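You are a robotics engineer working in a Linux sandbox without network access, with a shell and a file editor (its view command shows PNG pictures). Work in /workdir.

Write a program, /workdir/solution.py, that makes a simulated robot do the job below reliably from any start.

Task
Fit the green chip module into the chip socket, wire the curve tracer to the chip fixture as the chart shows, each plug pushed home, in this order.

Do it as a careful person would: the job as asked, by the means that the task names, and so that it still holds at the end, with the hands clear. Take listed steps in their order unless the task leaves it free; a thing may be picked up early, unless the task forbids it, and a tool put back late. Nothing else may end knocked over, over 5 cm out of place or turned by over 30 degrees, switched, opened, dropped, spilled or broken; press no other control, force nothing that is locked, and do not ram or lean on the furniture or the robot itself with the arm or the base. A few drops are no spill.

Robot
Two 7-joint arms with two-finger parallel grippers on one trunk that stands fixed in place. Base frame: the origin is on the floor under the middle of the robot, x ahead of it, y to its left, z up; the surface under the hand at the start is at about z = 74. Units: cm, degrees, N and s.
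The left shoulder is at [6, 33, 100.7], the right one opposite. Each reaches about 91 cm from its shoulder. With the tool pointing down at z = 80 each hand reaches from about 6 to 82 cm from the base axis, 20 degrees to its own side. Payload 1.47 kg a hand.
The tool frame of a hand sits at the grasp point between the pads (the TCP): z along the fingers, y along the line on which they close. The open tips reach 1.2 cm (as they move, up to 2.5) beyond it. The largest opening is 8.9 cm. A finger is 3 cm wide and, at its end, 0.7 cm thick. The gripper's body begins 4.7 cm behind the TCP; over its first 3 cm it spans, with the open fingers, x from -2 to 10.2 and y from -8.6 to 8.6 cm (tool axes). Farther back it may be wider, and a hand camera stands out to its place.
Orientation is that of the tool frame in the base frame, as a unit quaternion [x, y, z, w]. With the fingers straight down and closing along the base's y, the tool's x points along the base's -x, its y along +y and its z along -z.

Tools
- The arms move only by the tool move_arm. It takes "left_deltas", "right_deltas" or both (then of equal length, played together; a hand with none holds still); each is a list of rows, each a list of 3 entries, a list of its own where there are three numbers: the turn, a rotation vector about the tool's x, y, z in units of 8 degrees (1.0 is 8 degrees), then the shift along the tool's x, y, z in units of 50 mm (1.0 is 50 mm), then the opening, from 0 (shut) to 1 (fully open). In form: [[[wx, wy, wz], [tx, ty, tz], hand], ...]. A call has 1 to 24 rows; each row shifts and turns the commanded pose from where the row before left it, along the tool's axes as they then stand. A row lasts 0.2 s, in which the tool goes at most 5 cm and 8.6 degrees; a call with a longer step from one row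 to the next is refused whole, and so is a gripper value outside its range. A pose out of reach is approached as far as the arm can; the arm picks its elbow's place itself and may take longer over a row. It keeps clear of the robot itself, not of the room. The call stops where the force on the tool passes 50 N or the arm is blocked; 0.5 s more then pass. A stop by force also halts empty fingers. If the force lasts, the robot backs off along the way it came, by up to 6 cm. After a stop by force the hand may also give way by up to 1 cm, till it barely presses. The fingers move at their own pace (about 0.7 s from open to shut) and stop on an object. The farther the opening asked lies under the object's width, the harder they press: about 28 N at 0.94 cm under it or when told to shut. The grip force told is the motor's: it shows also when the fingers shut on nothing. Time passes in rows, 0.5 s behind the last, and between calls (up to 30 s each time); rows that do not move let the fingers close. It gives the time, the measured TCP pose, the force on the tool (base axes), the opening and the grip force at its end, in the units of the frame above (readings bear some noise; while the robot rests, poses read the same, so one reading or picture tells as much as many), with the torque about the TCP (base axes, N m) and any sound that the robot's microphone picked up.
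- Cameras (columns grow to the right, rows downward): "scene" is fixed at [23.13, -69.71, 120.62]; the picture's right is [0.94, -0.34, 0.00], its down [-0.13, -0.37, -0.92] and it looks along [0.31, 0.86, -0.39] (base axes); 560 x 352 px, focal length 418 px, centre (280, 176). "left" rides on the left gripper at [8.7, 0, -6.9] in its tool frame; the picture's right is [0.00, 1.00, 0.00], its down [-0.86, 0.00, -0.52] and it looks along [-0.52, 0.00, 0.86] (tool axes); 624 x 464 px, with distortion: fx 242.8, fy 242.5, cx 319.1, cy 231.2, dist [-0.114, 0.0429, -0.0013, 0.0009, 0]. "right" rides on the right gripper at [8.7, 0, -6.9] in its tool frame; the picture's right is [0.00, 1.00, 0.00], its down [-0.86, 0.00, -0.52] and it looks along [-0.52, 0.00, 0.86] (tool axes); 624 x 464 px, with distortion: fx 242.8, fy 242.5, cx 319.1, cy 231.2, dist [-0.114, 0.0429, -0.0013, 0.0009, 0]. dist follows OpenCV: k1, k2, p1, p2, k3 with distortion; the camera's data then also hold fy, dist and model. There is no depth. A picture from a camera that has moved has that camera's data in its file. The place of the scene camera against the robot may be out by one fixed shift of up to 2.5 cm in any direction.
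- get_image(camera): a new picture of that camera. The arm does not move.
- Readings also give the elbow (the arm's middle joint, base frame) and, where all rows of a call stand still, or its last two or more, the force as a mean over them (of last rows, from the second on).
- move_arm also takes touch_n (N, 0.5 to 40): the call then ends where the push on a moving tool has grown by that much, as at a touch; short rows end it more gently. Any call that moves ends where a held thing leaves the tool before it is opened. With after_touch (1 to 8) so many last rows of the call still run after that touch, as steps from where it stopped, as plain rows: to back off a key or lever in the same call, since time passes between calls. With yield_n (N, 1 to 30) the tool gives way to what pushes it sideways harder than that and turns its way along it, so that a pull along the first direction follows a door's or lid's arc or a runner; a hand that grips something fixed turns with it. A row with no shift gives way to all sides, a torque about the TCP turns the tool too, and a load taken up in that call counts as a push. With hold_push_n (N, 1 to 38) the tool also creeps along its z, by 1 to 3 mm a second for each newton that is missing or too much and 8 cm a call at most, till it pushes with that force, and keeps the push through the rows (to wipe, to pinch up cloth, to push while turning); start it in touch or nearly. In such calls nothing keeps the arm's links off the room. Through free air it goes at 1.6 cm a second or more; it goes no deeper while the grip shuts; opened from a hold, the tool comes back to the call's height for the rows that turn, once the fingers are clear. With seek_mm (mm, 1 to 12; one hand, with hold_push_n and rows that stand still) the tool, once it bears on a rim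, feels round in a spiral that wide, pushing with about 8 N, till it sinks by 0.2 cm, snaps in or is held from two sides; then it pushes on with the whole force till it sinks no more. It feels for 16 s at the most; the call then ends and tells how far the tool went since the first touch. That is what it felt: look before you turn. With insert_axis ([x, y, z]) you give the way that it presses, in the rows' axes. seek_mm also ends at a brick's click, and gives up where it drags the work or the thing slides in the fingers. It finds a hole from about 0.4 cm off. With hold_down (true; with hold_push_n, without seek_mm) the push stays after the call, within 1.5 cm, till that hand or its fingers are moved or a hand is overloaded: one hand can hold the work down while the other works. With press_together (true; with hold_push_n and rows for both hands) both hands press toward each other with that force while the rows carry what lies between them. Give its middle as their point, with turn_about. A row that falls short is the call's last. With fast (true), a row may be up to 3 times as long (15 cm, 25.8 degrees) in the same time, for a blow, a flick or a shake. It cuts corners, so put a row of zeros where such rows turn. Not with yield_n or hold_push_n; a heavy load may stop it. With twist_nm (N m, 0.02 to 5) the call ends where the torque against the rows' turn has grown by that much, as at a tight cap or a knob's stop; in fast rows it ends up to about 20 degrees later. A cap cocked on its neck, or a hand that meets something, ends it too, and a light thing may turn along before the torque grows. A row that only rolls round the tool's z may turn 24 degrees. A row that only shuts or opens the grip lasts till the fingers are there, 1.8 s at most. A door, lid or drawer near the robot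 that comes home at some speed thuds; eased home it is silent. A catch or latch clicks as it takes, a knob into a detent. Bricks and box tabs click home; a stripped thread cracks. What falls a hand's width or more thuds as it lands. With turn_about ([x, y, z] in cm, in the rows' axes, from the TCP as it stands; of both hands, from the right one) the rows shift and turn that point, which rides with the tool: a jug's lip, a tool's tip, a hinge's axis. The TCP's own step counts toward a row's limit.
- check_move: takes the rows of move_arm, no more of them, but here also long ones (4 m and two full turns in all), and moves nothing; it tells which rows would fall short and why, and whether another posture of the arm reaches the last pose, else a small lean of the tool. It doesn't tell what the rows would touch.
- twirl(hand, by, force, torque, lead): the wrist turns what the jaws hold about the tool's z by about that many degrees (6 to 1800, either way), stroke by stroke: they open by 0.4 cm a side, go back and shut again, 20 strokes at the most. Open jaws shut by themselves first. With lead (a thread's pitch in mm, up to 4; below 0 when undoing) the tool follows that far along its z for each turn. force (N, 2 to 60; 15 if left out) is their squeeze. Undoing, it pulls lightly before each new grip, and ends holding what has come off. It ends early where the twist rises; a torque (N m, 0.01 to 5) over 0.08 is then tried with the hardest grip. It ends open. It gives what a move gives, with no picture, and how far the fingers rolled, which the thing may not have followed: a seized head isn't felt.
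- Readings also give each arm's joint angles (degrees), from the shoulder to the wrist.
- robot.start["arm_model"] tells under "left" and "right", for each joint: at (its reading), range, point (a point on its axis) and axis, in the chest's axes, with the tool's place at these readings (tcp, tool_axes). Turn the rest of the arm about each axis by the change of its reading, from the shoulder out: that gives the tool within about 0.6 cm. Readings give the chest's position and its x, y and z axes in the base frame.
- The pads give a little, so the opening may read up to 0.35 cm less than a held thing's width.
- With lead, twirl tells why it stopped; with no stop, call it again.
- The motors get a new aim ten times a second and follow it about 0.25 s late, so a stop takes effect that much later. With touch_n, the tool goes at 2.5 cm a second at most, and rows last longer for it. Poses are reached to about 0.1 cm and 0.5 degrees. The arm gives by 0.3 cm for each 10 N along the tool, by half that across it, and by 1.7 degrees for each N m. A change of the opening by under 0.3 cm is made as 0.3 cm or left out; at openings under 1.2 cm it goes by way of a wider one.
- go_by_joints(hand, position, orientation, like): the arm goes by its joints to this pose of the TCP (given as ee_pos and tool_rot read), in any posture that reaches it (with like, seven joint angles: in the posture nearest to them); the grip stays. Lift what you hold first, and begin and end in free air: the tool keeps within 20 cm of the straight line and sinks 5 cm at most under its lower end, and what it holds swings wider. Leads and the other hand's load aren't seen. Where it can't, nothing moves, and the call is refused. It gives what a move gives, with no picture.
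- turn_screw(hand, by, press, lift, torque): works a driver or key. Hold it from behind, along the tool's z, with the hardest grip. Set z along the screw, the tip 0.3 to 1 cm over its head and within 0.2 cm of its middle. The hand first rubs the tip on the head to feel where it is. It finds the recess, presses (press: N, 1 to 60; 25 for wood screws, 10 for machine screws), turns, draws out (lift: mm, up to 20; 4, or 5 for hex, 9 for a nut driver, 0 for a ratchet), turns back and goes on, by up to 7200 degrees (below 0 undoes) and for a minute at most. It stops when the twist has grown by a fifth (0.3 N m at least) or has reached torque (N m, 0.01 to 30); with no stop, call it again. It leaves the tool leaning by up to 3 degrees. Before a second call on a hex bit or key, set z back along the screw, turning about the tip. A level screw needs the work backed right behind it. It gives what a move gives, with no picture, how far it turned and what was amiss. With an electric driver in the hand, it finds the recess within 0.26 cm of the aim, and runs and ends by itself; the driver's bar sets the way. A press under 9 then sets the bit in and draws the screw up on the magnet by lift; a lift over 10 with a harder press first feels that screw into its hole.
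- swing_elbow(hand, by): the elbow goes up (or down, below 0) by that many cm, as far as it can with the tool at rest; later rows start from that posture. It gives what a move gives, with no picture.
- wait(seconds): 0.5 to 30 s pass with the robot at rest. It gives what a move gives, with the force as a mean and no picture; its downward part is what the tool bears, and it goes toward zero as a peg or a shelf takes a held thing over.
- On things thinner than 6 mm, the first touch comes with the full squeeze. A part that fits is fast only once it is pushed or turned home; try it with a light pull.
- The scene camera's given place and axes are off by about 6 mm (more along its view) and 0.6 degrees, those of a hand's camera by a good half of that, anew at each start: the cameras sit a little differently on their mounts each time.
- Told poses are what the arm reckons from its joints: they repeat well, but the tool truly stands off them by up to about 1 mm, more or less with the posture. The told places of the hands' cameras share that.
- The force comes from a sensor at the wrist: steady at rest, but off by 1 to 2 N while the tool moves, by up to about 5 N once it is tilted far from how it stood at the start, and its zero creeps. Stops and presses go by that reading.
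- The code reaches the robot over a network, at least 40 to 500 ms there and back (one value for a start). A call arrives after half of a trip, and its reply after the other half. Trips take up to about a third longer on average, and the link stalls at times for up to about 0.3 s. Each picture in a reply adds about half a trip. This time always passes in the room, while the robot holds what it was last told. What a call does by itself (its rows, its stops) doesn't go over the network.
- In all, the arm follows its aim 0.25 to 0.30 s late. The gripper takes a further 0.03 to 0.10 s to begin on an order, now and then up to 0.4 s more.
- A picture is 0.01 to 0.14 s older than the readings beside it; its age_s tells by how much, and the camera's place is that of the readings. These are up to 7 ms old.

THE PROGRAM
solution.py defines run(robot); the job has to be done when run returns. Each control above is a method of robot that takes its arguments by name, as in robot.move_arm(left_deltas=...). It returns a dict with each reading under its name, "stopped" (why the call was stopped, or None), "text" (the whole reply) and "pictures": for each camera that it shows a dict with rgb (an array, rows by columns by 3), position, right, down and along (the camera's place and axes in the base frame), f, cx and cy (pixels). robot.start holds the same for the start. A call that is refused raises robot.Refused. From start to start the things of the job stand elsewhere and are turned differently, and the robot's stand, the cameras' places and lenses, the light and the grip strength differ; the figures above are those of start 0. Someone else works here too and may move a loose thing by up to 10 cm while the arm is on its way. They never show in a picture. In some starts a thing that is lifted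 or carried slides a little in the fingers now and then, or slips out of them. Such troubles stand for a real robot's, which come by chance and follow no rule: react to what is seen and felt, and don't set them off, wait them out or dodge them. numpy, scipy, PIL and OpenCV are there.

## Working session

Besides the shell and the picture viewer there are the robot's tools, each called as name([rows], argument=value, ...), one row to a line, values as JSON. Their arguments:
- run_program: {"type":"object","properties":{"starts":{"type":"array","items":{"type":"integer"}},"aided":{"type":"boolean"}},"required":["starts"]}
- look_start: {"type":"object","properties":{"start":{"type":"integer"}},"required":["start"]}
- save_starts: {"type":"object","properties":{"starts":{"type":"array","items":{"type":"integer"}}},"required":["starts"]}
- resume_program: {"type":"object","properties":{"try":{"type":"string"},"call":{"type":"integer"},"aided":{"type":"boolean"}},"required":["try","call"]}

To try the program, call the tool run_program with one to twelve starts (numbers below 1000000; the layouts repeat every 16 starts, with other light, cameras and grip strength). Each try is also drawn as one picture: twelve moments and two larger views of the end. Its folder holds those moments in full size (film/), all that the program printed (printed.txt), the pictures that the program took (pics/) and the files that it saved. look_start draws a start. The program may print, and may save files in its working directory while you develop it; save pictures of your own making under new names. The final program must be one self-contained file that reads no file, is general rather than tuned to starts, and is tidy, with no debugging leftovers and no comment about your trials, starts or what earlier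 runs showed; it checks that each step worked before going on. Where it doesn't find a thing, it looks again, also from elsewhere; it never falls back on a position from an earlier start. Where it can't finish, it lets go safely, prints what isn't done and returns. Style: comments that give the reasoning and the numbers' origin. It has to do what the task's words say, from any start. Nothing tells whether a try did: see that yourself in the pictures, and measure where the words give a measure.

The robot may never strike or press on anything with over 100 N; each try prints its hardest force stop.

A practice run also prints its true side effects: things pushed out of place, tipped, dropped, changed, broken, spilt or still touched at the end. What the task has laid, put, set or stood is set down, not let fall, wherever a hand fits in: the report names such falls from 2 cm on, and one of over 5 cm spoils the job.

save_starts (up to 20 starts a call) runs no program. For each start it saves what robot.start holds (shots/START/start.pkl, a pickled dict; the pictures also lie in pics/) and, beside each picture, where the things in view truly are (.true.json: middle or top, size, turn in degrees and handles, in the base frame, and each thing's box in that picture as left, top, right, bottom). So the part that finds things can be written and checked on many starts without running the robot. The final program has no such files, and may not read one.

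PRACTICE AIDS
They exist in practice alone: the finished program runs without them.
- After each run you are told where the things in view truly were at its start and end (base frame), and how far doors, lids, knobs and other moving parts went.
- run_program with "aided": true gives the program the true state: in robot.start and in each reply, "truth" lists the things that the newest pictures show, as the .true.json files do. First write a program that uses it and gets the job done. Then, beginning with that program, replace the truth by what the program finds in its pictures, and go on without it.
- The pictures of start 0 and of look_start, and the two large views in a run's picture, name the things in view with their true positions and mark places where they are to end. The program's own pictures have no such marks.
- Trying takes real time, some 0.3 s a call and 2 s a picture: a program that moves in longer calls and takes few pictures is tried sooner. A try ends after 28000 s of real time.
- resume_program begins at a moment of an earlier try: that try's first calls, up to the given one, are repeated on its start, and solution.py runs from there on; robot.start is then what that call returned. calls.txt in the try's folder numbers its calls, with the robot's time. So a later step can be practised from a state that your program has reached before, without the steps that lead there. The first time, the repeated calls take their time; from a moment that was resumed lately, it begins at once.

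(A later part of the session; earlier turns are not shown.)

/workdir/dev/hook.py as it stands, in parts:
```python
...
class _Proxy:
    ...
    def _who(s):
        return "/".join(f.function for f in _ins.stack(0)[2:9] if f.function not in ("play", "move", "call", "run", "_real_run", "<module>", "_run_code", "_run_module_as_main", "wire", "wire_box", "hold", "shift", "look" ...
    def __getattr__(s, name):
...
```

run_program(starts=[67,78,69,74,79,65,72,73,76,66,68,70], aided=true)

```text
start 67: the program ran to its end; ended at 1050 s after 682 calls; force stops 0; side effects: none; picture: runs/014_start67/film.png
truly, at the start (base frame, cm): green chip module middle [60.3, -32.2, 74.9], turned 6.0 degrees; chip socket top [62.0, -14.6, 82.3], turned -92.0 degrees; blue test lead middle [38.1, 6.7, 74.2]; blue test plug middle [37.0, 33.8, 74.6], turned 3.0 degrees; blue test plug middle [39.1, -20.3, 74.6], turned -178.0 degrees; red test lead middle [50.9, 7.2, 74.3]; red test plug middle [47.9, 33.5, 74.6], turned -5.0 degrees; red test plug middle [53.0, -19.2, 74.6], turned 179.0 degrees; green test lead middle [49.8, -10.1, 74.3]; green test plug middle [45.5, 15.8, 74.6], turned -7.0 degrees; green test plug middle [54.3, -36.5, 74.6], turned -170.0 degrees; black test lead middle [50.3, -1.8, 74.2]; black test plug middle [51.7, 25.1, 74.6], turned -174.0 degrees; black test plug middle [48.5, -28.8, 74.6], turned 4.0 degrees; yellow test lead middle [60.0, -14.0, 74.2]; yellow test plug middle [56.5, 12.9, 74.6], turned 52.0 degrees
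truly, at the end (base frame, cm): green chip module middle [63.4, -14.9, 83.2], turned 87.0 degrees; chip socket top [63.4, -14.9, 82.2], turned -93.0 degrees; blue test lead middle [46.0, -4.5, 75.9]; blue test plug middle [59.0, 9.3, 78.2], turned -89.0 degrees; blue test plug middle [58.1, -19.6, 78.3], turned -92.0 degrees; red test lead middle [46.7, 7.9, 75.6]; red test plug middle [59.1, 21.9, 78.2], turned -88.0 degrees; red test plug middle [58.7, -6.4, 78.3], turned -92.0 degrees; green test lead middle [48.6, -6.2, 75.9]; green test plug middle [59.0, 13.5, 78.2], turned -88.0 degrees; green test plug middle [57.9, -26.2, 78.3], turned -92.0 degrees; black test lead middle [46.3, -6.3, 75.8]; black test plug middle [59.0, 5.1, 78.2], turned -89.0 degrees; black test plug middle [58.2, -16.3, 78.3], turned -92.0 degrees; yellow test lead middle [58.9, -17.7, 74.9]; yellow test plug middle [57.5, -1.5, 74.6], turned 17.0 degrees
Chart: red to jack 2, yellow to jack 3, green to jack 8, blue to jack 6, black to jack 5
Trouble: the yellow plug would not go into the curve tracer
Not done: the yellow lead into the curve tracer

start 78: the program ran to its end; ended at 1861 s after 1038 calls; force stops 5, the hardest at 50 N; side effects: none; picture: runs/014_start78/film.png
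truly, at the start (base frame, cm): green chip module middle [36.3, -11.9, 74.9], turned -76.0 degrees; chip socket top [61.9, 4.3, 82.3], turned -89.0 degrees; blue test lead middle [42.0, 31.1, 74.3]; blue test plug middle [46.8, 57.6, 74.6], turned -9.0 degrees; blue test plug middle [37.4, 4.5, 74.6], turned 169.0 degrees; red test lead middle [42.0, 11.1, 74.2]; red test plug middle [40.6, 38.0, 74.6], turned 12.0 degrees; red test plug middle [41.1, -15.9, 74.6], turned 178.0 degrees; green test lead middle [51.5, 8.1, 74.2]; green test plug middle [47.9, 34.9, 74.6], turned -174.0 degrees; green test plug middle [55.1, -18.7, 74.6], turned 10.0 degrees; black test lead middle [47.4, 21.3, 74.2]; black test plug middle [46.8, 48.4, 74.6], turned 171.0 degrees; black test plug middle [47.9, -5.7, 74.6], turned 55.0 degrees; yellow test lead middle [61.6, 11.2, 74.2]; yellow test plug middle [57.1, 37.9, 74.6], turned 10.0 degrees
truly, at the end (base frame, cm): green chip module middle [62.3, 4.2, 83.2], turned 83.0 degrees; chip socket top [62.2, 4.1, 82.2], turned -96.0 degrees; blue test lead middle [45.8, 16.5, 76.0]; blue test plug middle [59.2, 29.2, 78.2], turned -89.0 degrees; blue test plug middle [56.7, -0.2, 78.2], turned -97.0 degrees; red test lead middle [46.0, 28.0, 75.8]; red test plug middle [58.9, 41.8, 78.2], turned 89.0 degrees; red test plug middle [58.3, 12.9, 78.2], turned -96.0 degrees; green test lead middle [46.7, 15.2, 74.9]; green test plug middle [59.1, 33.4, 78.2], turned 87.0 degrees; green test plug middle [47.8, -10.8, 74.6], turned -171.0 degrees; black test lead middle [45.6, 15.2, 76.0]; black test plug middle [59.1, 25.0, 78.2], turned -88.0 degrees; black test plug middle [57.2, 3.0, 78.3], turned -96.0 degrees; yellow test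 lead middle [58.4, 0.1, 74.3]; yellow test plug middle [58.8, 24.8, 74.6], turned 26.0 degrees
Chart: red to jack 2, yellow to jack 3, green to jack 8, blue to jack 6, black to jack 5
Trouble: the yellow plug would not go into the curve tracer
Trouble: the yellow plug would not go into the chip fixture
Trouble: the green plug would not go into the chip fixture
Not done: the yellow lead into the curve tracer; the yellow lead into the chip fixture; the green lead into the chip fixture

start 69: the program ran to its end; ended at 1107 s after 597 calls; force stops 1, the hardest at 50 N; side effects: none; picture: runs/014_start69/film.png
truly, at the start (base frame, cm): green chip module middle [43.6, -23.3, 74.9], turned 41.0 degrees; chip socket top [56.5, 2.8, 82.2], turned -92.0 degrees; blue test lead middle [38.0, 28.1, 74.2]; blue test plug middle [43.2, 54.6, 74.6], turned -11.0 degrees; blue test plug middle [32.7, 1.6, 74.6], turned 168.0 degrees; red test lead middle [33.7, 15.1, 74.2]; red test plug middle [36.5, 42.0, 74.6], turned 174.0 degrees; red test plug middle [31.1, -11.8, 74.6], turned -5.0 degrees; green test lead middle [45.3, 8.5, 74.3]; green test plug middle [41.8, 34.9, 74.6], turned 176.0 degrees; green test plug middle [49.3, -18.1, 74.6], turned 8.0 degrees; black test lead middle [43.4, 17.3, 74.2]; black test plug middle [46.0, 44.1, 74.6], turned 170.0 degrees; black test plug middle [41.0, -9.6, 74.6], turned 31.0 degrees; yellow test lead middle [51.8, 26.1, 74.2]; yellow test plug middle [54.6, 53.0, 74.6], turned 2.0 degrees
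truly, at the end (base frame, cm): green chip module middle [57.6, 2.6, 83.1], turned 89.0 degrees; chip socket top [57.5, 2.7, 82.2], turned -91.0 degrees; blue test lead middle [42.3, 14.5, 75.9]; blue test plug middle [56.2, 29.0, 78.2], turned -87.0 degrees; blue test plug middle [52.5, -2.2, 78.2], turned -91.0 degrees; red test lead middle [38.7, 25.6, 75.0]; red test plug middle [44.9, 48.5, 74.6], turned -32.0 degrees; red test plug middle [52.6, 11.0, 78.2], turned -123.0 degrees; green test lead middle [45.2, 12.8, 76.4]; green test plug middle [56.0, 33.2, 78.2], turned 91.0 degrees; green test plug middle [52.4, -8.8, 78.2], turned -92.0 degrees; black test lead middle [41.8, 12.3, 76.0]; black test plug middle [56.3, 24.8, 78.2], turned -86.0 degrees; black test plug middle [52.6, 1.1, 78.2], turned -90.0 degrees; yellow test lead middle [42.0, 22.9, 75.7]; yellow test plug middle [55.9, 37.4, 78.2], turned 87.0 degrees
Chart: red to jack 2, yellow to jack 3, green to jack 8, blue to jack 6, black to jack 5
Trouble: the red plug would not go into the curve tracer
Not done: the red lead into the curve tracer

start 74: the program ran to its end; ended at 1127 s after 659 calls; force stops 1, the hardest at 50 N; side effects: none; picture: runs/014_start74/film.png
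truly, at the start (base frame, cm): green chip module middle [58.7, -25.3, 74.9], turned -64.0 degrees; chip socket top [68.0, -2.0, 82.2], turned -87.0 degrees; blue test lead middle [43.0, 11.8, 74.2]; blue test plug middle [43.7, 38.8, 74.6], turned -1.0 degrees; blue test plug middle [42.1, -15.3, 74.6], turned 178.0 degrees; red test lead middle [46.5, 22.5, 74.2]; red test plug middle [47.4, 49.6, 74.6], turned 178.0 degrees; red test plug middle [45.9, -4.5, 74.6], turned -1.0 degrees; green test lead middle [48.4, 10.2, 74.2]; green test plug middle [50.6, 37.1, 74.6], turned 175.0 degrees; green test plug middle [46.4, -16.8, 74.6], turned -2.0 degrees; black test lead middle [61.1, 2.2, 74.2]; black test plug middle [55.2, 27.8, 74.6], turned 2.0 degrees; black test plug middle [65.9, -24.1, 74.6], turned -169.0 degrees; yellow test lead middle [57.3, 18.9, 74.3]; yellow test plug middle [56.9, 45.7, 74.6], turned -178.0 degrees
truly, at the end (base frame, cm): green chip module middle [69.7, -2.3, 83.1], turned 99.0 degrees; chip socket top [69.6, -2.4, 82.2], turned -80.0 degrees; blue test lead middle [53.1, 7.6, 76.0]; blue test plug middle [64.0, 24.3, 78.2], turned -89.0 degrees; blue test plug middle [65.6, -8.0, 78.2], turned -82.0 degrees; red test lead middle [48.3, 20.4, 75.0]; red test plug middle [45.5, 46.1, 74.6], turned 179.0 degrees; red test plug middle [63.3, 5.0, 78.2], turned 101.0 degrees; green test lead middle [57.5, 6.8, 75.7]; green test plug middle [64.0, 28.5, 78.2], turned -87.0 degrees; green test plug middle [66.6, -14.6, 78.2], turned -84.0 degrees; black test lead middle [53.1, 3.7, 75.6]; black test plug middle [63.9, 20.1, 78.2], turned -89.0 degrees; black test plug middle [65.0, -4.8, 78.2], turned -79.0 degrees; yellow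 test lead middle [52.3, 17.3, 75.2]; yellow test plug middle [64.0, 32.7, 78.2], turned -90.0 degrees
Chart: red to jack 2, yellow to jack 3, green to jack 8, blue to jack 6, black to jack 5
Trouble: the red plug would not go into the curve tracer
Trouble: the yellow plug would not go into the chip fixture
Not done: the red lead into the curve tracer; the yellow lead into the chip fixture

start 79: the program ran to its end; ended at 1101 s after 598 calls; force stops 0; side effects: none; picture: runs/014_start79/film.png
truly, at the start (base frame, cm): green chip module middle [71.0, -16.1, 74.9], turned -44.0 degrees; chip socket top [67.8, 4.1, 82.2], turned -94.0 degrees; blue test lead middle [43.1, 14.8, 74.2]; blue test plug middle [44.3, 41.8, 74.6], turned -2.0 degrees; blue test plug middle [41.7, -12.2, 74.6], turned 177.0 degrees; red test lead middle [54.9, 8.0, 74.2]; red test plug middle [53.3, 35.0, 74.6], turned -177.0 degrees; red test plug middle [56.8, -19.0, 74.6], turned 4.0 degrees; green test lead middle [48.7, 15.3, 74.2]; green test plug middle [50.2, 42.3, 74.6], turned 176.0 degrees; green test plug middle [47.3, -11.8, 74.6], turned -1.0 degrees; black test lead middle [59.7, 8.9, 74.2]; black test plug middle [57.4, 35.8, 74.6], turned 177.0 degrees; black test plug middle [62.1, -18.1, 74.6], turned 53.0 degrees; yellow test lead middle [56.6, 20.2, 74.2]; yellow test plug middle [53.7, 47.1, 74.6], turned 11.0 degrees
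truly, at the end (base frame, cm): green chip module middle [69.0, 4.1, 83.1], turned 84.0 degrees; chip socket top [69.0, 4.0, 82.2], turned -96.0 degrees; blue test lead middle [51.5, 15.3, 76.0]; blue test plug middle [64.4, 29.2, 78.2], turned -88.0 degrees; blue test plug middle [63.6, -0.4, 78.2], turned -96.0 degrees; red test lead middle [46.7, 22.1, 75.0]; red test plug middle [53.9, 29.6, 74.6], turned 122.0 degrees; red test plug middle [64.8, 12.7, 78.2], turned -103.0 degrees; green test lead middle [54.1, 13.8, 76.1]; green test plug middle [64.4, 33.4, 78.2], turned 89.0 degrees; green test plug middle [63.0, -7.0, 78.2], turned -102.0 degrees; black test lead middle [52.9, 10.3, 75.7]; black test plug middle [64.5, 25.0, 78.2], turned -89.0 degrees; black test plug middle [64.0, 2.8, 78.2], turned -95.0 degrees; yellow test lead middle [53.8, 22.2, 75.7]; yellow test plug middle [64.4, 37.6, 78.2], turned 89.0 degrees
Chart: red to jack 2, yellow to jack 3, green to jack 8, blue to jack 6, black to jack 5
Trouble: the red plug would not go into the curve tracer
Not done: the red lead into the curve tracer

start 65: the program ran to its end; ended at 1648 s after 846 calls; force stops 0; side effects: none; picture: runs/014_start65/film.png
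truly, at the start (base frame, cm): green chip module middle [45.3, -36.5, 74.9], turned 54.0 degrees; chip socket top [57.3, -10.0, 82.2], turned -92.0 degrees; blue test lead middle [37.7, 13.0, 74.3]; blue test plug middle [35.1, 39.8, 74.6], turned 11.0 degrees; blue test plug middle [39.9, -14.0, 74.6], turned -165.0 degrees; red test lead middle [33.0, 4.5, 74.2]; red test plug middle [34.8, 31.5, 74.6], turned 179.0 degrees; red test plug middle [30.7, -22.4, 74.6], turned -4.0 degrees; green test lead middle [40.0, -2.7, 74.2]; green test plug middle [41.8, 24.3, 74.6], turned 175.0 degrees; green test plug middle [38.3, -29.7, 74.6], turned -2.0 degrees; black test lead middle [48.9, -8.1, 74.2]; black test plug middle [45.7, 18.8, 74.6], turned 165.0 degrees; black test plug middle [52.4, -34.9, 74.6], turned 147.0 degrees; yellow test lead middle [49.1, 12.9, 74.2]; yellow test plug middle [47.7, 39.9, 74.6], turned 5.0 degrees
truly, at the end (base frame, cm): green chip module middle [58.1, -9.8, 83.1], turned 86.0 degrees; chip socket top [58.0, -9.8, 82.2], turned -94.0 degrees; blue test lead middle [43.7, -0.4, 75.7]; blue test plug middle [59.2, 14.1, 78.2], turned -72.0 degrees; blue test plug middle [52.8, -14.4, 78.2], turned -95.0 degrees; red test lead middle [37.4, 12.5, 75.0]; red test plug middle [53.7, -1.2, 78.2], turned -105.0 degrees; green test lead middle [45.6, -0.1, 76.3]; green test plug middle [59.1, 18.3, 78.2], turned 83.0 degrees; green test plug middle [52.2, -20.9, 78.2], turned -98.0 degrees; black test lead middle [44.3, -3.9, 76.2]; black test plug middle [59.6, 9.9, 78.2], turned -85.0 degrees; black test plug middle [53.0, -11.1, 78.2], turned -93.0 degrees; yellow test lead middle [44.1, 15.1, 74.9]; yellow test plug middle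 [52.0, 36.8, 74.6], turned -43.0 degrees; yellow test plug middle [53.5, -4.5, 78.2], turned -94.0 degrees
Chart: red to jack 2, yellow to jack 3, green to jack 8, blue to jack 6, black to jack 5
Trouble: the yellow plug would not go into the curve tracer
Trouble: the red plug would not go into the curve tracer
Not done: the red lead into the curve tracer; the yellow lead into the curve tracer; the blue lead into the curve tracer; the black lead into the curve tracer

start 72: the program ran to its end; ended at 860 s after 591 calls; force stops 0; side effects: none; picture: runs/014_start72/film.png
truly, at the start (base frame, cm): green chip module middle [46.5, -37.1, 74.9], turned -67.0 degrees; chip socket top [67.0, -11.2, 82.2], turned -93.0 degrees; blue test lead middle [51.9, 13.2, 74.3]; blue test plug middle [55.2, 40.0, 74.6], turned -5.0 degrees; blue test plug middle [47.1, -13.4, 74.6], turned 171.0 degrees; red test lead middle [45.1, 14.1, 74.2]; red test plug middle [44.5, 41.1, 74.6], turned -179.0 degrees; red test plug middle [45.8, -12.9, 74.6], turned 0.0 degrees; green test lead middle [48.7, 3.6, 74.2]; green test plug middle [46.4, 30.6, 74.6], turned -177.0 degrees; green test plug middle [50.9, -23.3, 74.6], turned 8.0 degrees; black test lead middle [54.0, -5.4, 74.2]; black test plug middle [53.9, 21.6, 74.6], turned 170.0 degrees; black test plug middle [54.2, -32.5, 74.6], turned 53.0 degrees; yellow test lead middle [59.2, -0.5, 74.2]; yellow test plug middle [58.8, 26.5, 74.6], turned 5.0 degrees
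truly, at the end (base frame, cm): green chip module middle [70.3, -11.7, 83.1], turned 97.0 degrees; chip socket top [70.3, -11.7, 82.2], turned -83.0 degrees; blue test lead middle [54.7, -2.4, 76.2]; blue test plug middle [63.9, 14.3, 78.2], turned -89.0 degrees; blue test plug middle [65.9, -17.2, 78.2], turned -84.0 degrees; red test lead middle [52.2, 11.2, 75.9]; red test plug middle [63.9, 26.9, 78.2], turned -88.0 degrees; red test plug middle [64.4, -4.1, 78.2], turned -84.0 degrees; green test lead middle [56.7, -2.9, 76.8]; green test plug middle [64.0, 18.5, 78.2], turned -87.0 degrees; green test plug middle [66.6, -23.7, 78.2], turned -88.0 degrees; black test lead middle [51.8, -2.7, 75.7]; black test plug middle [64.0, 10.1, 78.2], turned -89.0 degrees; black test plug middle [65.6, -13.9, 78.2], turned -84.0 degrees; yellow test lead middle [52.3, 7.0, 75.5]; yellow test plug middle [64.1, 22.7, 78.2], turned -87.0 degrees
Chart: red to jack 2, yellow to jack 3, green to jack 8, blue to jack 6, black to jack 5
Done.

start 73: the program ran to its end; ended at 892 s after 588 calls; force stops 0; side effects: none; picture: runs/014_start73/film.png
truly, at the start (base frame, cm): green chip module middle [47.4, -39.4, 74.9], turned 44.0 degrees; chip socket top [56.9, -12.3, 82.2], turned -88.0 degrees; blue test lead middle [34.1, 3.1, 74.2]; blue test plug middle [33.7, 30.2, 74.6], turned 1.0 degrees; blue test plug middle [34.4, -23.9, 74.6], turned -179.0 degrees; red test lead middle [40.0, 10.6, 74.2]; red test plug middle [45.1, 37.1, 74.6], turned 169.0 degrees; red test plug middle [35.1, -15.6, 74.6], turned -2.0 degrees; green test lead middle [39.6, 4.5, 74.3]; green test plug middle [38.4, 31.4, 74.6], turned -178.0 degrees; green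 test plug middle [40.3, -22.5, 74.6], turned 2.0 degrees; black test lead middle [45.1, -1.6, 74.2]; black test plug middle [44.3, 25.4, 74.6], turned 172.0 degrees; black test plug middle [45.9, -28.6, 74.6], turned 54.0 degrees; yellow test lead middle [50.8, 3.1, 74.2]; yellow test plug middle [51.3, 30.1, 74.6], turned 3.0 degrees
truly, at the end (base frame, cm): green chip module middle [59.1, -12.1, 83.1], turned 89.0 degrees; chip socket top [59.1, -12.1, 82.2], turned -90.0 degrees; blue test lead middle [42.4, -0.9, 76.0]; blue test plug middle [54.8, 14.4, 78.2], turned -90.0 degrees; blue test plug middle [54.1, -17.0, 78.2], turned -91.0 degrees; red test lead middle [40.4, 11.7, 75.1]; red test plug middle [45.0, 35.5, 74.6], turned 161.0 degrees; red test plug middle [54.2, -3.8, 78.2], turned -96.0 degrees; green test lead middle [45.5, -2.2, 76.3]; green test plug middle [54.8, 18.6, 78.2], turned 88.0 degrees; green test plug middle [54.1, -23.6, 78.2], turned -106.0 degrees; black test lead middle [43.5, -4.9, 76.3]; black test plug middle [54.7, 10.2, 78.2], turned -89.0 degrees; black test plug middle [54.1, -13.7, 78.2], turned -90.0 degrees; yellow test lead middle [42.6, 8.1, 75.2]; yellow test plug middle [54.9, 22.8, 78.2], turned 88.0 degrees
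Chart: red to jack 2, yellow to jack 3, green to jack 8, blue to jack 6, black to jack 5
Trouble: the red plug would not go into the curve tracer
Not done: the red lead into the curve tracer

start 76: the program ran to its end; ended at 1008 s after 526 calls; force stops 0; side effects: none; picture: runs/014_start76/film.png
truly, at the start (base frame, cm): green chip module middle [51.3, -20.0, 74.9], turned 8.0 degrees; chip socket top [52.8, -1.4, 82.2], turned -88.0 degrees; blue test lead middle [31.1, 26.5, 74.2]; blue test plug middle [31.0, 53.3, 74.6], turned -3.0 degrees; blue test plug middle [29.0, -0.1, 74.6], turned 172.0 degrees; red test lead middle [28.3, 9.0, 74.3]; red test plug middle [32.4, 35.5, 74.7], turned -20.0 degrees; red test plug middle [26.7, -17.9, 74.6], turned 174.0 degrees; green test lead middle [41.6, 3.2, 74.3]; green test plug middle [41.4, 29.6, 74.6], turned 172.0 degrees; green test plug middle [40.3, -23.3, 74.6], turned 3.0 degrees; black test lead middle [36.1, 16.9, 74.3]; black test plug middle [32.3, 43.4, 74.6], turned 13.0 degrees; black test plug middle [41.8, -9.0, 74.6], turned -167.0 degrees; yellow test lead middle [41.0, 12.6, 74.2]; yellow test plug middle [44.2, 39.3, 74.6], turned -3.0 degrees
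truly, at the end (base frame, cm): green chip module middle [53.3, -1.6, 83.1], turned 94.0 degrees; chip socket top [53.3, -1.6, 82.2], turned -86.0 degrees; blue test lead middle [34.2, 9.3, 74.9]; blue test plug middle [36.3, 33.8, 74.6], turned -14.0 degrees; blue test plug middle [48.8, -6.9, 78.2], turned -87.0 degrees; red test lead middle [36.6, 20.6, 75.6]; red test plug middle [49.1, 36.9, 78.2], turned -88.0 degrees; red test plug middle [47.8, 6.3, 78.2], turned -86.0 degrees; green test lead middle [40.5, 7.5, 75.5]; green test plug middle [49.1, 28.5, 78.2], turned 89.0 degrees; green test plug middle [49.2, -13.5, 78.2], turned -95.0 degrees; black test lead middle [35.9, 9.3, 75.6]; black test plug middle [49.0, 20.1, 78.2], turned -72.0 degrees; black test plug middle [48.4, -3.6, 78.2], turned -61.0 degrees; yellow test lead middle [36.4, 17.0, 75.6]; yellow test plug middle [49.1, 32.7, 78.2], turned 88.0 degrees
Chart: red to jack 2, yellow to jack 3, green to jack 8, blue to jack 6, black to jack 5
Trouble: the blue plug would not go into the curve tracer
Not done: the blue lead into the curve tracer

start 66: the program ran to its end; ended at 950 s after 600 calls; force stops 0; side effects: none; picture: runs/014_start66/film.png
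truly, at the start (base frame, cm): green chip module middle [44.0, -26.9, 74.9], turned 145.0 degrees; chip socket top [63.9, -2.2, 82.2], turned -90.0 degrees; blue test lead middle [46.3, 24.0, 74.2]; blue test plug middle [47.1, 51.0, 74.6], turned -5.0 degrees; blue test plug middle [43.8, -2.9, 74.6], turned 175.0 degrees; red test lead middle [39.1, 14.1, 74.2]; red test plug middle [36.0, 41.0, 74.6], turned -174.0 degrees; red test plug middle [42.4, -12.8, 74.6], turned 7.0 degrees; green test lead middle [45.1, 11.6, 74.3]; green test plug middle [45.3, 37.9, 74.6], turned -17.0 degrees; green test plug middle [45.7, -15.3, 74.6], turned 179.0 degrees; black test lead middle [51.3, 10.5, 74.2]; black test plug middle [51.8, 37.5, 74.6], turned 172.0 degrees; black test plug middle [50.7, -16.5, 74.6], turned 39.0 degrees; yellow test lead middle [58.8, 3.1, 74.2]; yellow test plug middle [56.9, 30.1, 74.6], turned 47.0 degrees
truly, at the end (base frame, cm): green chip module middle [64.3, -2.2, 83.1], turned -89.0 degrees; chip socket top [64.3, -2.2, 82.2], turned -88.0 degrees; blue test lead middle [47.4, 9.1, 75.9]; blue test plug middle [59.1, 24.3, 78.2], turned -88.0 degrees; blue test plug middle [59.4, -7.3, 78.2], turned -89.0 degrees; red test lead middle [43.1, 19.6, 75.1]; red test plug middle [46.8, 42.8, 74.6], turned -37.0 degrees; red test plug middle [59.1, 5.9, 78.2], turned -89.0 degrees; green test lead middle [50.4, 7.4, 76.3]; green test plug middle [59.0, 28.5, 78.2], turned 88.0 degrees; green test plug middle [59.5, -13.9, 78.2], turned -95.0 degrees; black test lead middle [48.1, 5.6, 76.1]; black test plug middle [59.0, 20.1, 78.2], turned -89.0 degrees; black test plug middle [59.4, -4.0, 78.2], turned -87.0 degrees; yellow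 test lead middle [46.9, 18.6, 75.7]; yellow test plug middle [59.0, 32.7, 78.2], turned -90.0 degrees
Chart: red to jack 2, yellow to jack 3, green to jack 8, blue to jack 6, black to jack 5
Trouble: the red plug would not go into the curve tracer
Not done: the red lead into the curve tracer

start 68: the program ran to its end; ended at 853 s after 520 calls; force stops 0; side effects: none; picture: runs/014_start68/film.png
truly, at the start (base frame, cm): green chip module middle [72.5, -33.8, 74.9], turned 0.0 degrees; chip socket top [68.9, -11.5, 82.2], turned -90.0 degrees; blue test lead middle [42.8, 10.6, 74.2]; blue test plug middle [42.9, 37.7, 74.6], turned 0.0 degrees; blue test plug middle [42.5, -16.4, 74.6], turned 179.0 degrees; red test lead middle [49.3, -9.1, 74.3]; red test plug middle [49.1, 17.8, 74.6], turned 178.0 degrees; red test plug middle [49.0, -36.0, 74.6], turned 1.0 degrees; green test lead middle [51.2, 3.2, 74.3]; green test plug middle [50.8, 30.0, 74.6], turned 179.0 degrees; green test plug middle [49.8, -23.6, 74.6], turned -4.0 degrees; black test lead middle [55.3, -2.1, 74.2]; black test plug middle [57.2, 24.9, 74.6], turned 169.0 degrees; black test plug middle [53.4, -29.1, 74.6], turned 38.0 degrees; yellow test lead middle [59.8, 5.9, 74.2]; yellow test plug middle [58.8, 33.0, 74.6], turned 6.0 degrees
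truly, at the end (base frame, cm): green chip module middle [68.9, -11.5, 83.1], turned 90.0 degrees; chip socket top [69.0, -11.5, 82.2], turned -90.0 degrees; blue test lead middle [52.5, -1.4, 76.0]; blue test plug middle [66.0, 13.4, 78.2], turned -83.0 degrees; blue test plug middle [64.1, -16.4, 78.2], turned -90.0 degrees; red test lead middle [49.2, 8.4, 75.0]; red test plug middle [60.0, 21.8, 74.6], turned -98.0 degrees; red test plug middle [64.0, -3.3, 78.2], turned -91.0 degrees; green test lead middle [55.1, -2.4, 76.4]; green test plug middle [65.6, 17.6, 78.2], turned 94.0 degrees; green test plug middle [64.0, -23.0, 78.2], turned -100.0 degrees; black test lead middle [52.5, -4.3, 75.9]; black test plug middle [66.4, 9.3, 78.2], turned -84.0 degrees; black test plug middle [64.0, -13.2, 78.2], turned -89.0 degrees; yellow test lead middle [52.7, 6.8, 75.2]; yellow test plug middle [65.2, 21.8, 78.2], turned -80.0 degrees
Chart: red to jack 2, yellow to jack 3, green to jack 8, blue to jack 6, black to jack 5
Trouble: the red plug would not go into the curve tracer
Not done: the red lead into the curve tracer

start 70: the program ran to its end; ended at 597 s after 405 calls; force stops 0; side effects: none; picture: runs/014_start70/film.png
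truly, at the start (base frame, cm): green chip module middle [59.2, -18.3, 74.9], turned 72.0 degrees; chip socket top [62.3, -0.6, 82.2], turned -94.0 degrees; blue test lead middle [36.4, 2.2, 74.2]; blue test plug middle [36.5, 29.2, 74.6], turned 0.0 degrees; blue test plug middle [36.2, -24.9, 74.6], turned 179.0 degrees; red test lead middle [39.9, 10.2, 74.3]; red test plug middle [42.9, 37.0, 74.6], turned -25.0 degrees; red test plug middle [38.4, -16.8, 74.6], turned 177.0 degrees; green test lead middle [43.0, 20.3, 74.2]; green test plug middle [39.9, 47.2, 74.6], turned -177.0 degrees; green test plug middle [46.2, -6.5, 74.6], turned 12.0 degrees; black test lead middle [51.9, 4.9, 74.2]; black test plug middle [52.6, 31.8, 74.6], turned 129.0 degrees; black test plug middle [51.4, -22.1, 74.6], turned 177.0 degrees; yellow test lead middle [49.2, 11.7, 74.3]; yellow test plug middle [49.2, 38.3, 74.6], turned 4.0 degrees
truly, at the end (base frame, cm): green chip module middle [63.1, -0.8, 83.1], turned 89.0 degrees; chip socket top [63.1, -0.8, 82.2], turned -91.0 degrees; blue test lead middle [46.1, 9.5, 76.1]; blue test plug middle [59.0, 24.3, 78.2], turned -89.0 degrees; blue test plug middle [58.1, -5.7, 78.2], turned -91.0 degrees; red test lead middle [46.1, 22.5, 75.8]; red test plug middle [59.1, 36.9, 78.2], turned -90.0 degrees; red test plug middle [58.3, 7.5, 78.2], turned -91.0 degrees; green test lead middle [49.0, 8.5, 76.4]; green test plug middle [59.0, 28.5, 78.2], turned -88.0 degrees; green test plug middle [58.0, -12.3, 78.2], turned -93.0 degrees; black test lead middle [46.5, 5.9, 75.6]; black test plug middle [59.0, 20.1, 78.2], turned -89.0 degrees; black test plug middle [58.0, -2.4, 78.2], turned -89.0 degrees; yellow test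 lead middle [46.2, 17.5, 75.6]; yellow test plug middle [59.0, 32.7, 78.2], turned -88.0 degrees
Chart: red to jack 2, yellow to jack 3, green to jack 8, blue to jack 6, black to jack 5
Done.
```

```bash
cd /workdir; for s in 73 66 76; do echo == $s; grep -h "# touch\|# home\|# seek\|sliding\|held down\|# next\|# carried\|# sighted\|# lay" runs/014_start$s/log.txt | cut -c1-110 | tr '\n' ';' | sed 's/  # //g; s/;next/\nnext/g; s/;carried/\n   carried/g' | cut -c1-420; echo; done
```

```text
== 73
next black {'black': [], 'blue': ['black'], 'green': ['black'], 'yellow': ['black'], 'red': ['yellow', 'gr;lay black [-7.38 13.45  0.  ] beyond -inf;lay black [-13.18  22.46   0.  ] beyond -inf
   carried True [ 0.2  0.5 -0.1] 1.24;sighted True [-0.08  0.01  0.03];touch at 0.21 [-0.   -0.08 -0.  ] [0.2 1.  0.1];home True depth 1.53 [-12.    0.4   0.4] [-0.   -0.12  0.04]
next blue {'blue': [], 'green': [], 'yellow': [], 'red': ['yellow', 'green']}
   carried True [-0.1  0.   0.1] 1.24;sighted True [-0.05  0.06  0.  ];touch at 0.52 [-0.   -0.02  0.04] [ 0.1  1.9 -0.2];home True depth 1.34 [-9.9  0.3  1.7] [-0.   -0.02  0.04]
next green {'green': [], 'yellow': [], 'red': ['yellow', 'green']}
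   carried True [-0.2 -0.5 -0.1] 1.24;sighted True [-0.02 -0.01  0.09];touch at -0.09 [0.   0.01 0.03] [-0.4  1.1  0.1];seek to 0.86 [-0.   -0.12  0.02];sliding 1.8921986389399545 [-16.5   0.4  -0.9];held down [  8.09 -10.     8.02] [-100.19  -51.85    0.73] [-2.1 -1.9 27.6];home True depth 2.23 [-24.    1.2   0.7] [-0.   -0.18  0.19]
next yellow {'yellow': [], 'red': ['yellow']};lay yellow [-9.1  10.64  0.  ] beyond 4.5
   carried True [-0.1  0.  -0.1] 1.24;sighted True [-0.02 -0.02  0.  ];touch at 0.45 [-0.   -0.09  0.03] [ 0.7  2.2 -1.1];home True depth 1.36 [-8.9  0.1 -0.3] [-0.   -0.06  0.04]
next red {'red': []}
   carried True [ 0.  -0.1 -0.5] 1.2;sighted False [0. 0. 0.];lay red [-6.66 17.69  0.  ] beyond 8.7;lay red [-11.21  10.39   0.  ] beyond 8.7
   carried True [-0.1  0.1 -0.2] 1.2;sighted False [0. 0. 0.];lay red [-13.99  15.25   0.  ] beyond 8.7
   carried True [ 0.2  0.  -0.4] 1.24;sighted False [0. 0. 0.];lay red [-8.89 15.58  0.  ] beyond 8.7
   carried True [-0.1 -0.2 -0.2] 1.24;sighted False [0. 0. 0.];lay red [-12.12  18.22   0.  ] beyond 8.7
   carried True [-0.3 -0.2 -0.4] 1.24;sighted False [0. 0. 0.];lay red [-7.17 18.27  0.  ] beyond 8.7
   carried True [ 0.  -0.1  0.1] 1.24;sighted False [0. 0. 0.];lay red [-10.56  19.61   0.  ] beyond 8.7
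next red {'red': [], 'yellow': ['red', 'black'], 'green': ['red', 'yellow', 'black'], 'blue': ['red', 'yel
   carried True [-1.5  0.1  0.4] 1.24;sighted True [-0.01  0.04 -0.05];touch at 0.40 [ 0.   -0.06  0.02] [-3.  -0.9  1.7];sliding 1.901811165171326 [-13.8   2.8  -3.2];held down [ 8.04 12.49  7.99] [101.93 -51.76  -0.8 ] [-0.9  0.7 27.5];home True depth 2.75 [-28.8   1.1  -3.7] [ 0.02 -0.41  0.26]
next yellow {'yellow': ['black'], 'green': ['yellow', 'black'], 'blue': ['yellow', 'green', 'black'], 'bla;lay black [ -9.17 -18.68   0.  ] beyond 16.049999999999997
next yellow {'yellow': [], 'green': ['yellow'], 'blue': ['yellow', 'green'], 'black': ['yellow', 'green']}
   carried True [-0.9 -0.2  0.1] 1.2;sighted True [-0.03  0.03 -0.21];touch at 0.41 [-0.   -0.01  0.02] [-3.6  0.4  0.4];sliding 1.7894521805457406 [-12.7   1.8  -0.9];held down [ 8.04 12.51  8.  ] [ 98.58 -51.61  -0.99] [-2.5  0.5 27.5];home True depth 2.19 [-23.5   0.   -2. ] [-0.01 -0.21  0.19]
next green {'green': [], 'blue': ['green'], 'black': ['green']}
   carried True [ 0.   2.4 -0.1] 1.24;sighted True [ 0.06 -0.01 -0.86];touch at 0.42 [-0.   -0.04 -0.02] [-2.7  1.4 -0.2];sliding 1.9629417388831052 [-8.9 -0.2 -2.1];held down [ 8.01 -1.58  7.99] [ 96.85 -52.11  -1.08] [ 0.   0.2 26.9];home True depth 2.58 [-23.9   1.9   1. ] [0.01 0.16 0.13]
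next blue {'blue': [], 'black': []}
   carried True [ 0.3  0.4 -0.1] 1.24;sighted True [0.02 0.05 0.1 ];touch at 0.43 [-0.   -0.03  0.02] [-2.  -0.3  0.2];home True depth 1.54 [-9.5  0.   0.8] [-0.   -0.07  0.05]
next black {'black': []}
   carried True [-0.1 -0.5  0.4] 1.24;sighted True [0.02 0.03 0.06];touch at 0.39 [-0.   -0.04  0.02] [-3.4  1.   1.4];home True depth 1.44 [-13.7  -0.3   0.1] [-0.   -0.02  0.04];

== 66
held down [ 9.22 11.08  7.98] [100.19 -50.78  -0.65] [-2.3  1.6 24.3]
next yellow {'black': ['yellow'], 'blue': ['yellow', 'green', 'black'], 'green': ['yellow', 'black'], 'yel;lay yellow [-20.14  -1.2    0.  ] beyond -inf
   carried True [-0.1 -0.7  0.5] 1.22;sighted True [0.   0.07 0.06];touch at 0.19 [-0.    0.05  0.03] [-1.7  0.4 -0.7];home True depth 1.67 [-13.5  -0.2   0. ] [ 0.   -0.01  0.18]
next black {'black': [], 'blue': ['green', 'black'], 'green': ['black'], 'red': ['green', 'black']}
   carried True [-0.2  0.  -0.1] 1.25;sighted True [-0.01 -0.04  0.  ];touch at 0.58 [ 0.   -0.06  0.01] [-0.7  1.1 -0.4];home True depth 1.72 [-9.5 -1.  -2.4] [ 0.   -0.05  0.02]
next green {'blue': ['green'], 'green': [], 'red': ['green']};lay green [-18.36   8.83   0.  ] beyond 8.7
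   carried True [ 0.  -0.1 -0.5] 1.25;sighted True [0.01 0.03 0.  ];touch at 0.53 [-0.   -0.01  0.01] [-1.4  0.3  0. ];home True depth 1.72 [-18.   -0.2   0.8] [-0.   -0.03  0.01]
next blue {'blue': [], 'red': []}
   carried True [0.  0.1 0.6] 1.25;sighted True [-0.03 -0.05  0.  ];touch at 0.53 [ 0.   -0.08 -0.02] [-0.2 -0.4  0.2];home True depth 1.81 [-11.8   0.2   0.6] [ 0.   -0.08  0.02]
next red {'red': []}
   carried True [-0.2  0.1  0. ] 1.25;sighted False [0. 0. 0.];lay red [-20.4   11.91   0.  ] beyond 8.7
   carried True [-0.3 -0.1  0.2] 1.22;sighted False [0. 0. 0.];lay red [-16.74  11.47   0.  ] beyond 8.7
   carried True [-0.3  0.1  0.1] 1.25;sighted False [0. 0. 0.];lay red [-12.26  11.41   0.  ] beyond 8.7
   carried True [-0.1 -0.1  0.7] 1.25;sighted False [0. 0. 0.];lay red [-16.53  12.87   0.  ] beyond 8.7
   carried True [-0.4 -0.1 -0.1] 1.25;sighted False [0. 0. 0.];lay red [-11.76  12.79   0.  ] beyond 8.7
   carried True [-0.2 -0.2 -0.4] 1.25;sighted False [0. 0. 0.];lay red [-7.23 14.9   0.  ] beyond 8.7
   carried True [-0.2  0.2  0. ] 1.22;sighted False [0. 0. 0.];lay red [-10.63  16.39   0.  ] beyond 8.7
next red {'red': ['blue'], 'yellow': ['blue'], 'green': ['yellow', 'blue', 'black'], 'blue': ['yellow'], ';lay blue [-20.36  -3.15   0.  ] beyond 16.049999999999997
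next red {'red': [], 'yellow': [], 'green': ['yellow', 'black'], 'blue': ['yellow'], 'black': ['yellow', '
   carried True [-0.4 -0.1 -0.1] 1.22;sighted True [ 0.03  0.06 -0.05];touch at 0.52 [0.   0.02 0.06] [-2.  -1.8  0.1];home True depth 1.71 [-13.4   0.3   0.9] [0.   0.05 0.06]
next yellow {'yellow': [], 'green': ['yellow', 'black'], 'blue': ['yellow'], 'black': ['yellow', 'green']};lay yellow [-19.17  -7.12   0.  ] beyond -3.75;lay yellow [-20.49  11.59   0.  ] beyond -3.75
   carried True [-0.7  0.2 -0.2] 1.25;sighted True [ 0.01  0.02 -0.13];touch at 0.53 [0.   0.03 0.07] [-0.5 -0.6  0.1];home True depth 1.74 [-12.9  -0.6   0. ] [0.   0.02 0.07]
next green {'green': ['black'], 'blue': [], 'black': ['green']};lay black [ -5.85 -19.11   0.  ] beyond 16.049999999999997
next green {'green': [], 'blue': [], 'black': ['green']}
   carried True [ 0.5  3.2 -0.6] 1.25;sighted True [ 0.05 -0.01 -0.03];touch at 0.46 [0.   0.   0.03] [-2.1  0.5 -0.6];sliding 1.6922859708103606 [-10.8   0.1  -0.7];held down [ 8.04 -1.56  7.95] [ 99.82 -51.27  -0.78] [-0.8  0.2 27.8];home True depth 2.03 [-14.8   0.5  -0.6] [0.   0.12 0.07]
next blue {'blue': [], 'black': []}
   carried True [0.1 0.7 0.1] 1.22;sighted True [0.04 0.02 0.22];touch at 0.45 [-0.    0.    0.02] [-2.3 -1.4 -0.8];home True depth 1.72 [-14.3  -0.1  -0.8] [-0.    0.05  0.05]
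next black {'black': []}
   carried True [0.  0.  0.3] 1.25;sighted True [-0.02 -0.    0.03];touch at 0.47 [-0.  0. -0.] [-0.5  0.5  0.4];home True depth 1.76 [-15.3  -2.7   0.4] [-0.    0.01  0.05];

== 76
next green {'black': ['red', 'green'], 'blue': ['red', 'yellow', 'green', 'black'], 'green': [], 'yellow':
   carried True [ 0.1 -0.1 -0.1] 1.25;sighted True [ 0.07  0.01 -0.01];touch at 0.21 [ 0.   -0.08  0.06] [ 0.5  0.1 -0.7];home True depth 1.31 [-20.4   0.4  -1.2] [ 0.   -0.09  0.07]
next black {'black': ['red'], 'blue': ['red', 'yellow', 'black'], 'yellow': ['red'], 'red': ['yellow']};lay red [-11.94   9.83   0.  ] beyond 7.587927394272236
next black {'black': [], 'blue': ['red', 'yellow'], 'yellow': ['red'], 'red': ['yellow']};lay black [-22.17  14.22   0.  ] beyond 4.5
   carried True [-0.2  0.2 -0.4] 1.25;sighted True [0.03 0.   0.06];touch at 0.30 [ 0.   -0.02  0.  ] [ 0.1  0.6 -0.2];home True depth 1.36 [-14.4  -0.4   0.1] [ 0.   -0.02  0.03]
next yellow {'blue': ['red', 'yellow'], 'yellow': ['red'], 'red': ['yellow']};lay red [-15.03  14.07   0.  ] beyond 11.886348550247288
next yellow {'blue': ['red', 'yellow'], 'yellow': [], 'red': ['yellow']};lay yellow [-9.92 10.11  0.  ] beyond 4.5
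   carried True [ 0.   0.4 -0.1] 1.25;sighted True [-0.   -0.04 -0.  ];touch at 0.32 [ 0.   -0.07  0.06] [-0.   0.4 -0.1];home True depth 1.40 [-14.9   0.2   0.8] [ 0.   -0.07  0.05]
next red {'blue': ['red'], 'red': []}
   carried True [-0.3 -0.2 -0.4] 1.25;sighted True [ 0.01 -0.06  0.  ];touch at 0.26 [ 0.   -0.08  0.05] [ 2.2 -0.2 -0.6];home True depth 1.32 [-17.7   1.    3. ] [ 0.   -0.12  0.08]
next blue {'blue': []}
   carried True [ 0.2 -0.2 -0.2] 1.25;sighted False [0. 0. 0.];lay blue [-14.29  24.09   0.  ] beyond 12.9;lay blue [-18.77   8.05   0.  ] beyond 12.9
   carried True [-0.3  0.   0.1] 1.2;sighted False [0. 0. 0.];lay blue [-20.54  13.72   0.  ] beyond 12.9
   carried True [-0.1 -0.4  0.4] 1.2;sighted False [0. 0. 0.];lay blue [-15.64  14.97   0.  ] beyond 12.9
   carried True [-0.2 -0.2  0.6] 1.2;sighted False [0. 0. 0.];lay blue [-10.76  14.79   0.  ] beyond 12.9
   carried True [-0.1 -0.6  0.2] 1.25;sighted False [0. 0. 0.];lay blue [-5.76 17.13  0.  ] beyond 12.9
   carried True [-0.2  0.5  0.5] 1.25;sighted False [0. 0. 0.];lay blue [-8.8  18.34  0.  ] beyond 12.9
next red {'red': [], 'yellow': ['black'], 'green': ['yellow', 'black'], 'blue': ['yellow', 'black'], 'blac
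   carried True [0.1 0.1 0.2] 1.25;sighted True [-0.   -0.01 -0.05];touch at 0.42 [ 0.   -0.02  0.05] [-1.6 -1.8 -0.6];home True depth 1.61 [-9.1  0.2 -0.5] [ 0.   -0.03  0.05]
next yellow {'yellow': ['black'], 'green': ['yellow', 'black'], 'blue': ['yellow', 'black'], 'black': ['ye;lay black [-18.83 -13.12   0.  ] beyond 16.049999999999997
next yellow {'yellow': [], 'green': ['yellow'], 'blue': ['yellow'], 'black': ['yellow', 'green']}
   carried True [ 0.4  0.1 -0.1] 1.25;sighted True [-0.01 -0.   -0.08];touch at 0.47 [ 0.   -0.01  0.06] [-1.9 -1.  -0.2];home True depth 1.64 [-9.7 -0.1  0.6] [ 0.   -0.02  0.07]
next green {'green': [], 'blue': [], 'black': ['green']}
   carried True [ 0.1  3.  -0.5] 1.25;sighted True [-0.01  0.   -0.03];touch at 0.42 [ 0.   -0.03  0.09] [-3.5  0.2  0.6];sliding 1.808344591433441 [-14.6  -2.4   0. ];held down [ 8.06 -1.49  7.98] [101.83 -51.9   -1.11] [-0.2  0.4 27. ];home True depth 2.37 [-19.6  -0.4  -1.4] [-0.01  0.22  0.15]
next blue {'blue': [], 'black': []};lay blue [-21.96  -4.85   0.  ] beyond 16.049999999999997
   carried True [0.3 0.2 0.4] 1.2;sighted True [0.47 0.08 2.3 ];touch at 0.46 [ 0.   -0.01 -0.  ] [-1.7 -0.3  0.7];home True depth 1.65 [-11.4  -0.7   0.2] [ 0.   -0.01  0.03]
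next black {'black': []}
   carried True [ 0.2 -0.2 -0.4] 1.25;sighted True [-0.04 -0.01  0.05];touch at 0.45 [ 0.   -0.04  0.03] [-0.8 -0.5  0.1];home True depth 1.52 [-7.8 -0.4 -0.1] [ 0.   -0.06  0.03];
```

```bash
cd /workdir; for s in 73 66 76; do grep -B4 "sighted False" runs/014_start$s/log.txt | grep PIC | head -3; done; for s in 67 78 69 74 79 65 72 68 70; do echo -n "$s: "; grep -c "sighted False" runs/014_start$s/log.txt; done
```

```text
235 PIC 46 left ask/sight/connect
237 PIC 47 left ask/sight/connect
268 PIC 53 left ask/sight/connect
253 PIC 50 left ask/sight/connect
255 PIC 51 left ask/sight/connect
272 PIC 55 left ask/sight/connect
222 PIC 46 left ask/sight/connect
224 PIC 47 left ask/sight/connect
255 PIC 53 left ask/sight/connect
67: 0
78: 0
69: 7
74: 7
79: 5
65: 14
72: 1
68: 5
70: 1
```

```bash
cd /workdir; sed -i 's/"hold", "shift", "look")/"hold", "shift", "look", "ask", "do", "__enter__", "__exit__")/' dev/hook.py; C=2 ./pv 14 73 46 47; cp v/p.png v/a.png; C=2 ./pv 14 76 46 47; python3 -c "
import cv2,numpy as np
cv2.imwrite('v/p.png',np.vstack([cv2.imread('v/a.png'),cv2.imread('v/p.png')]))"
```

```text
(no output)
```

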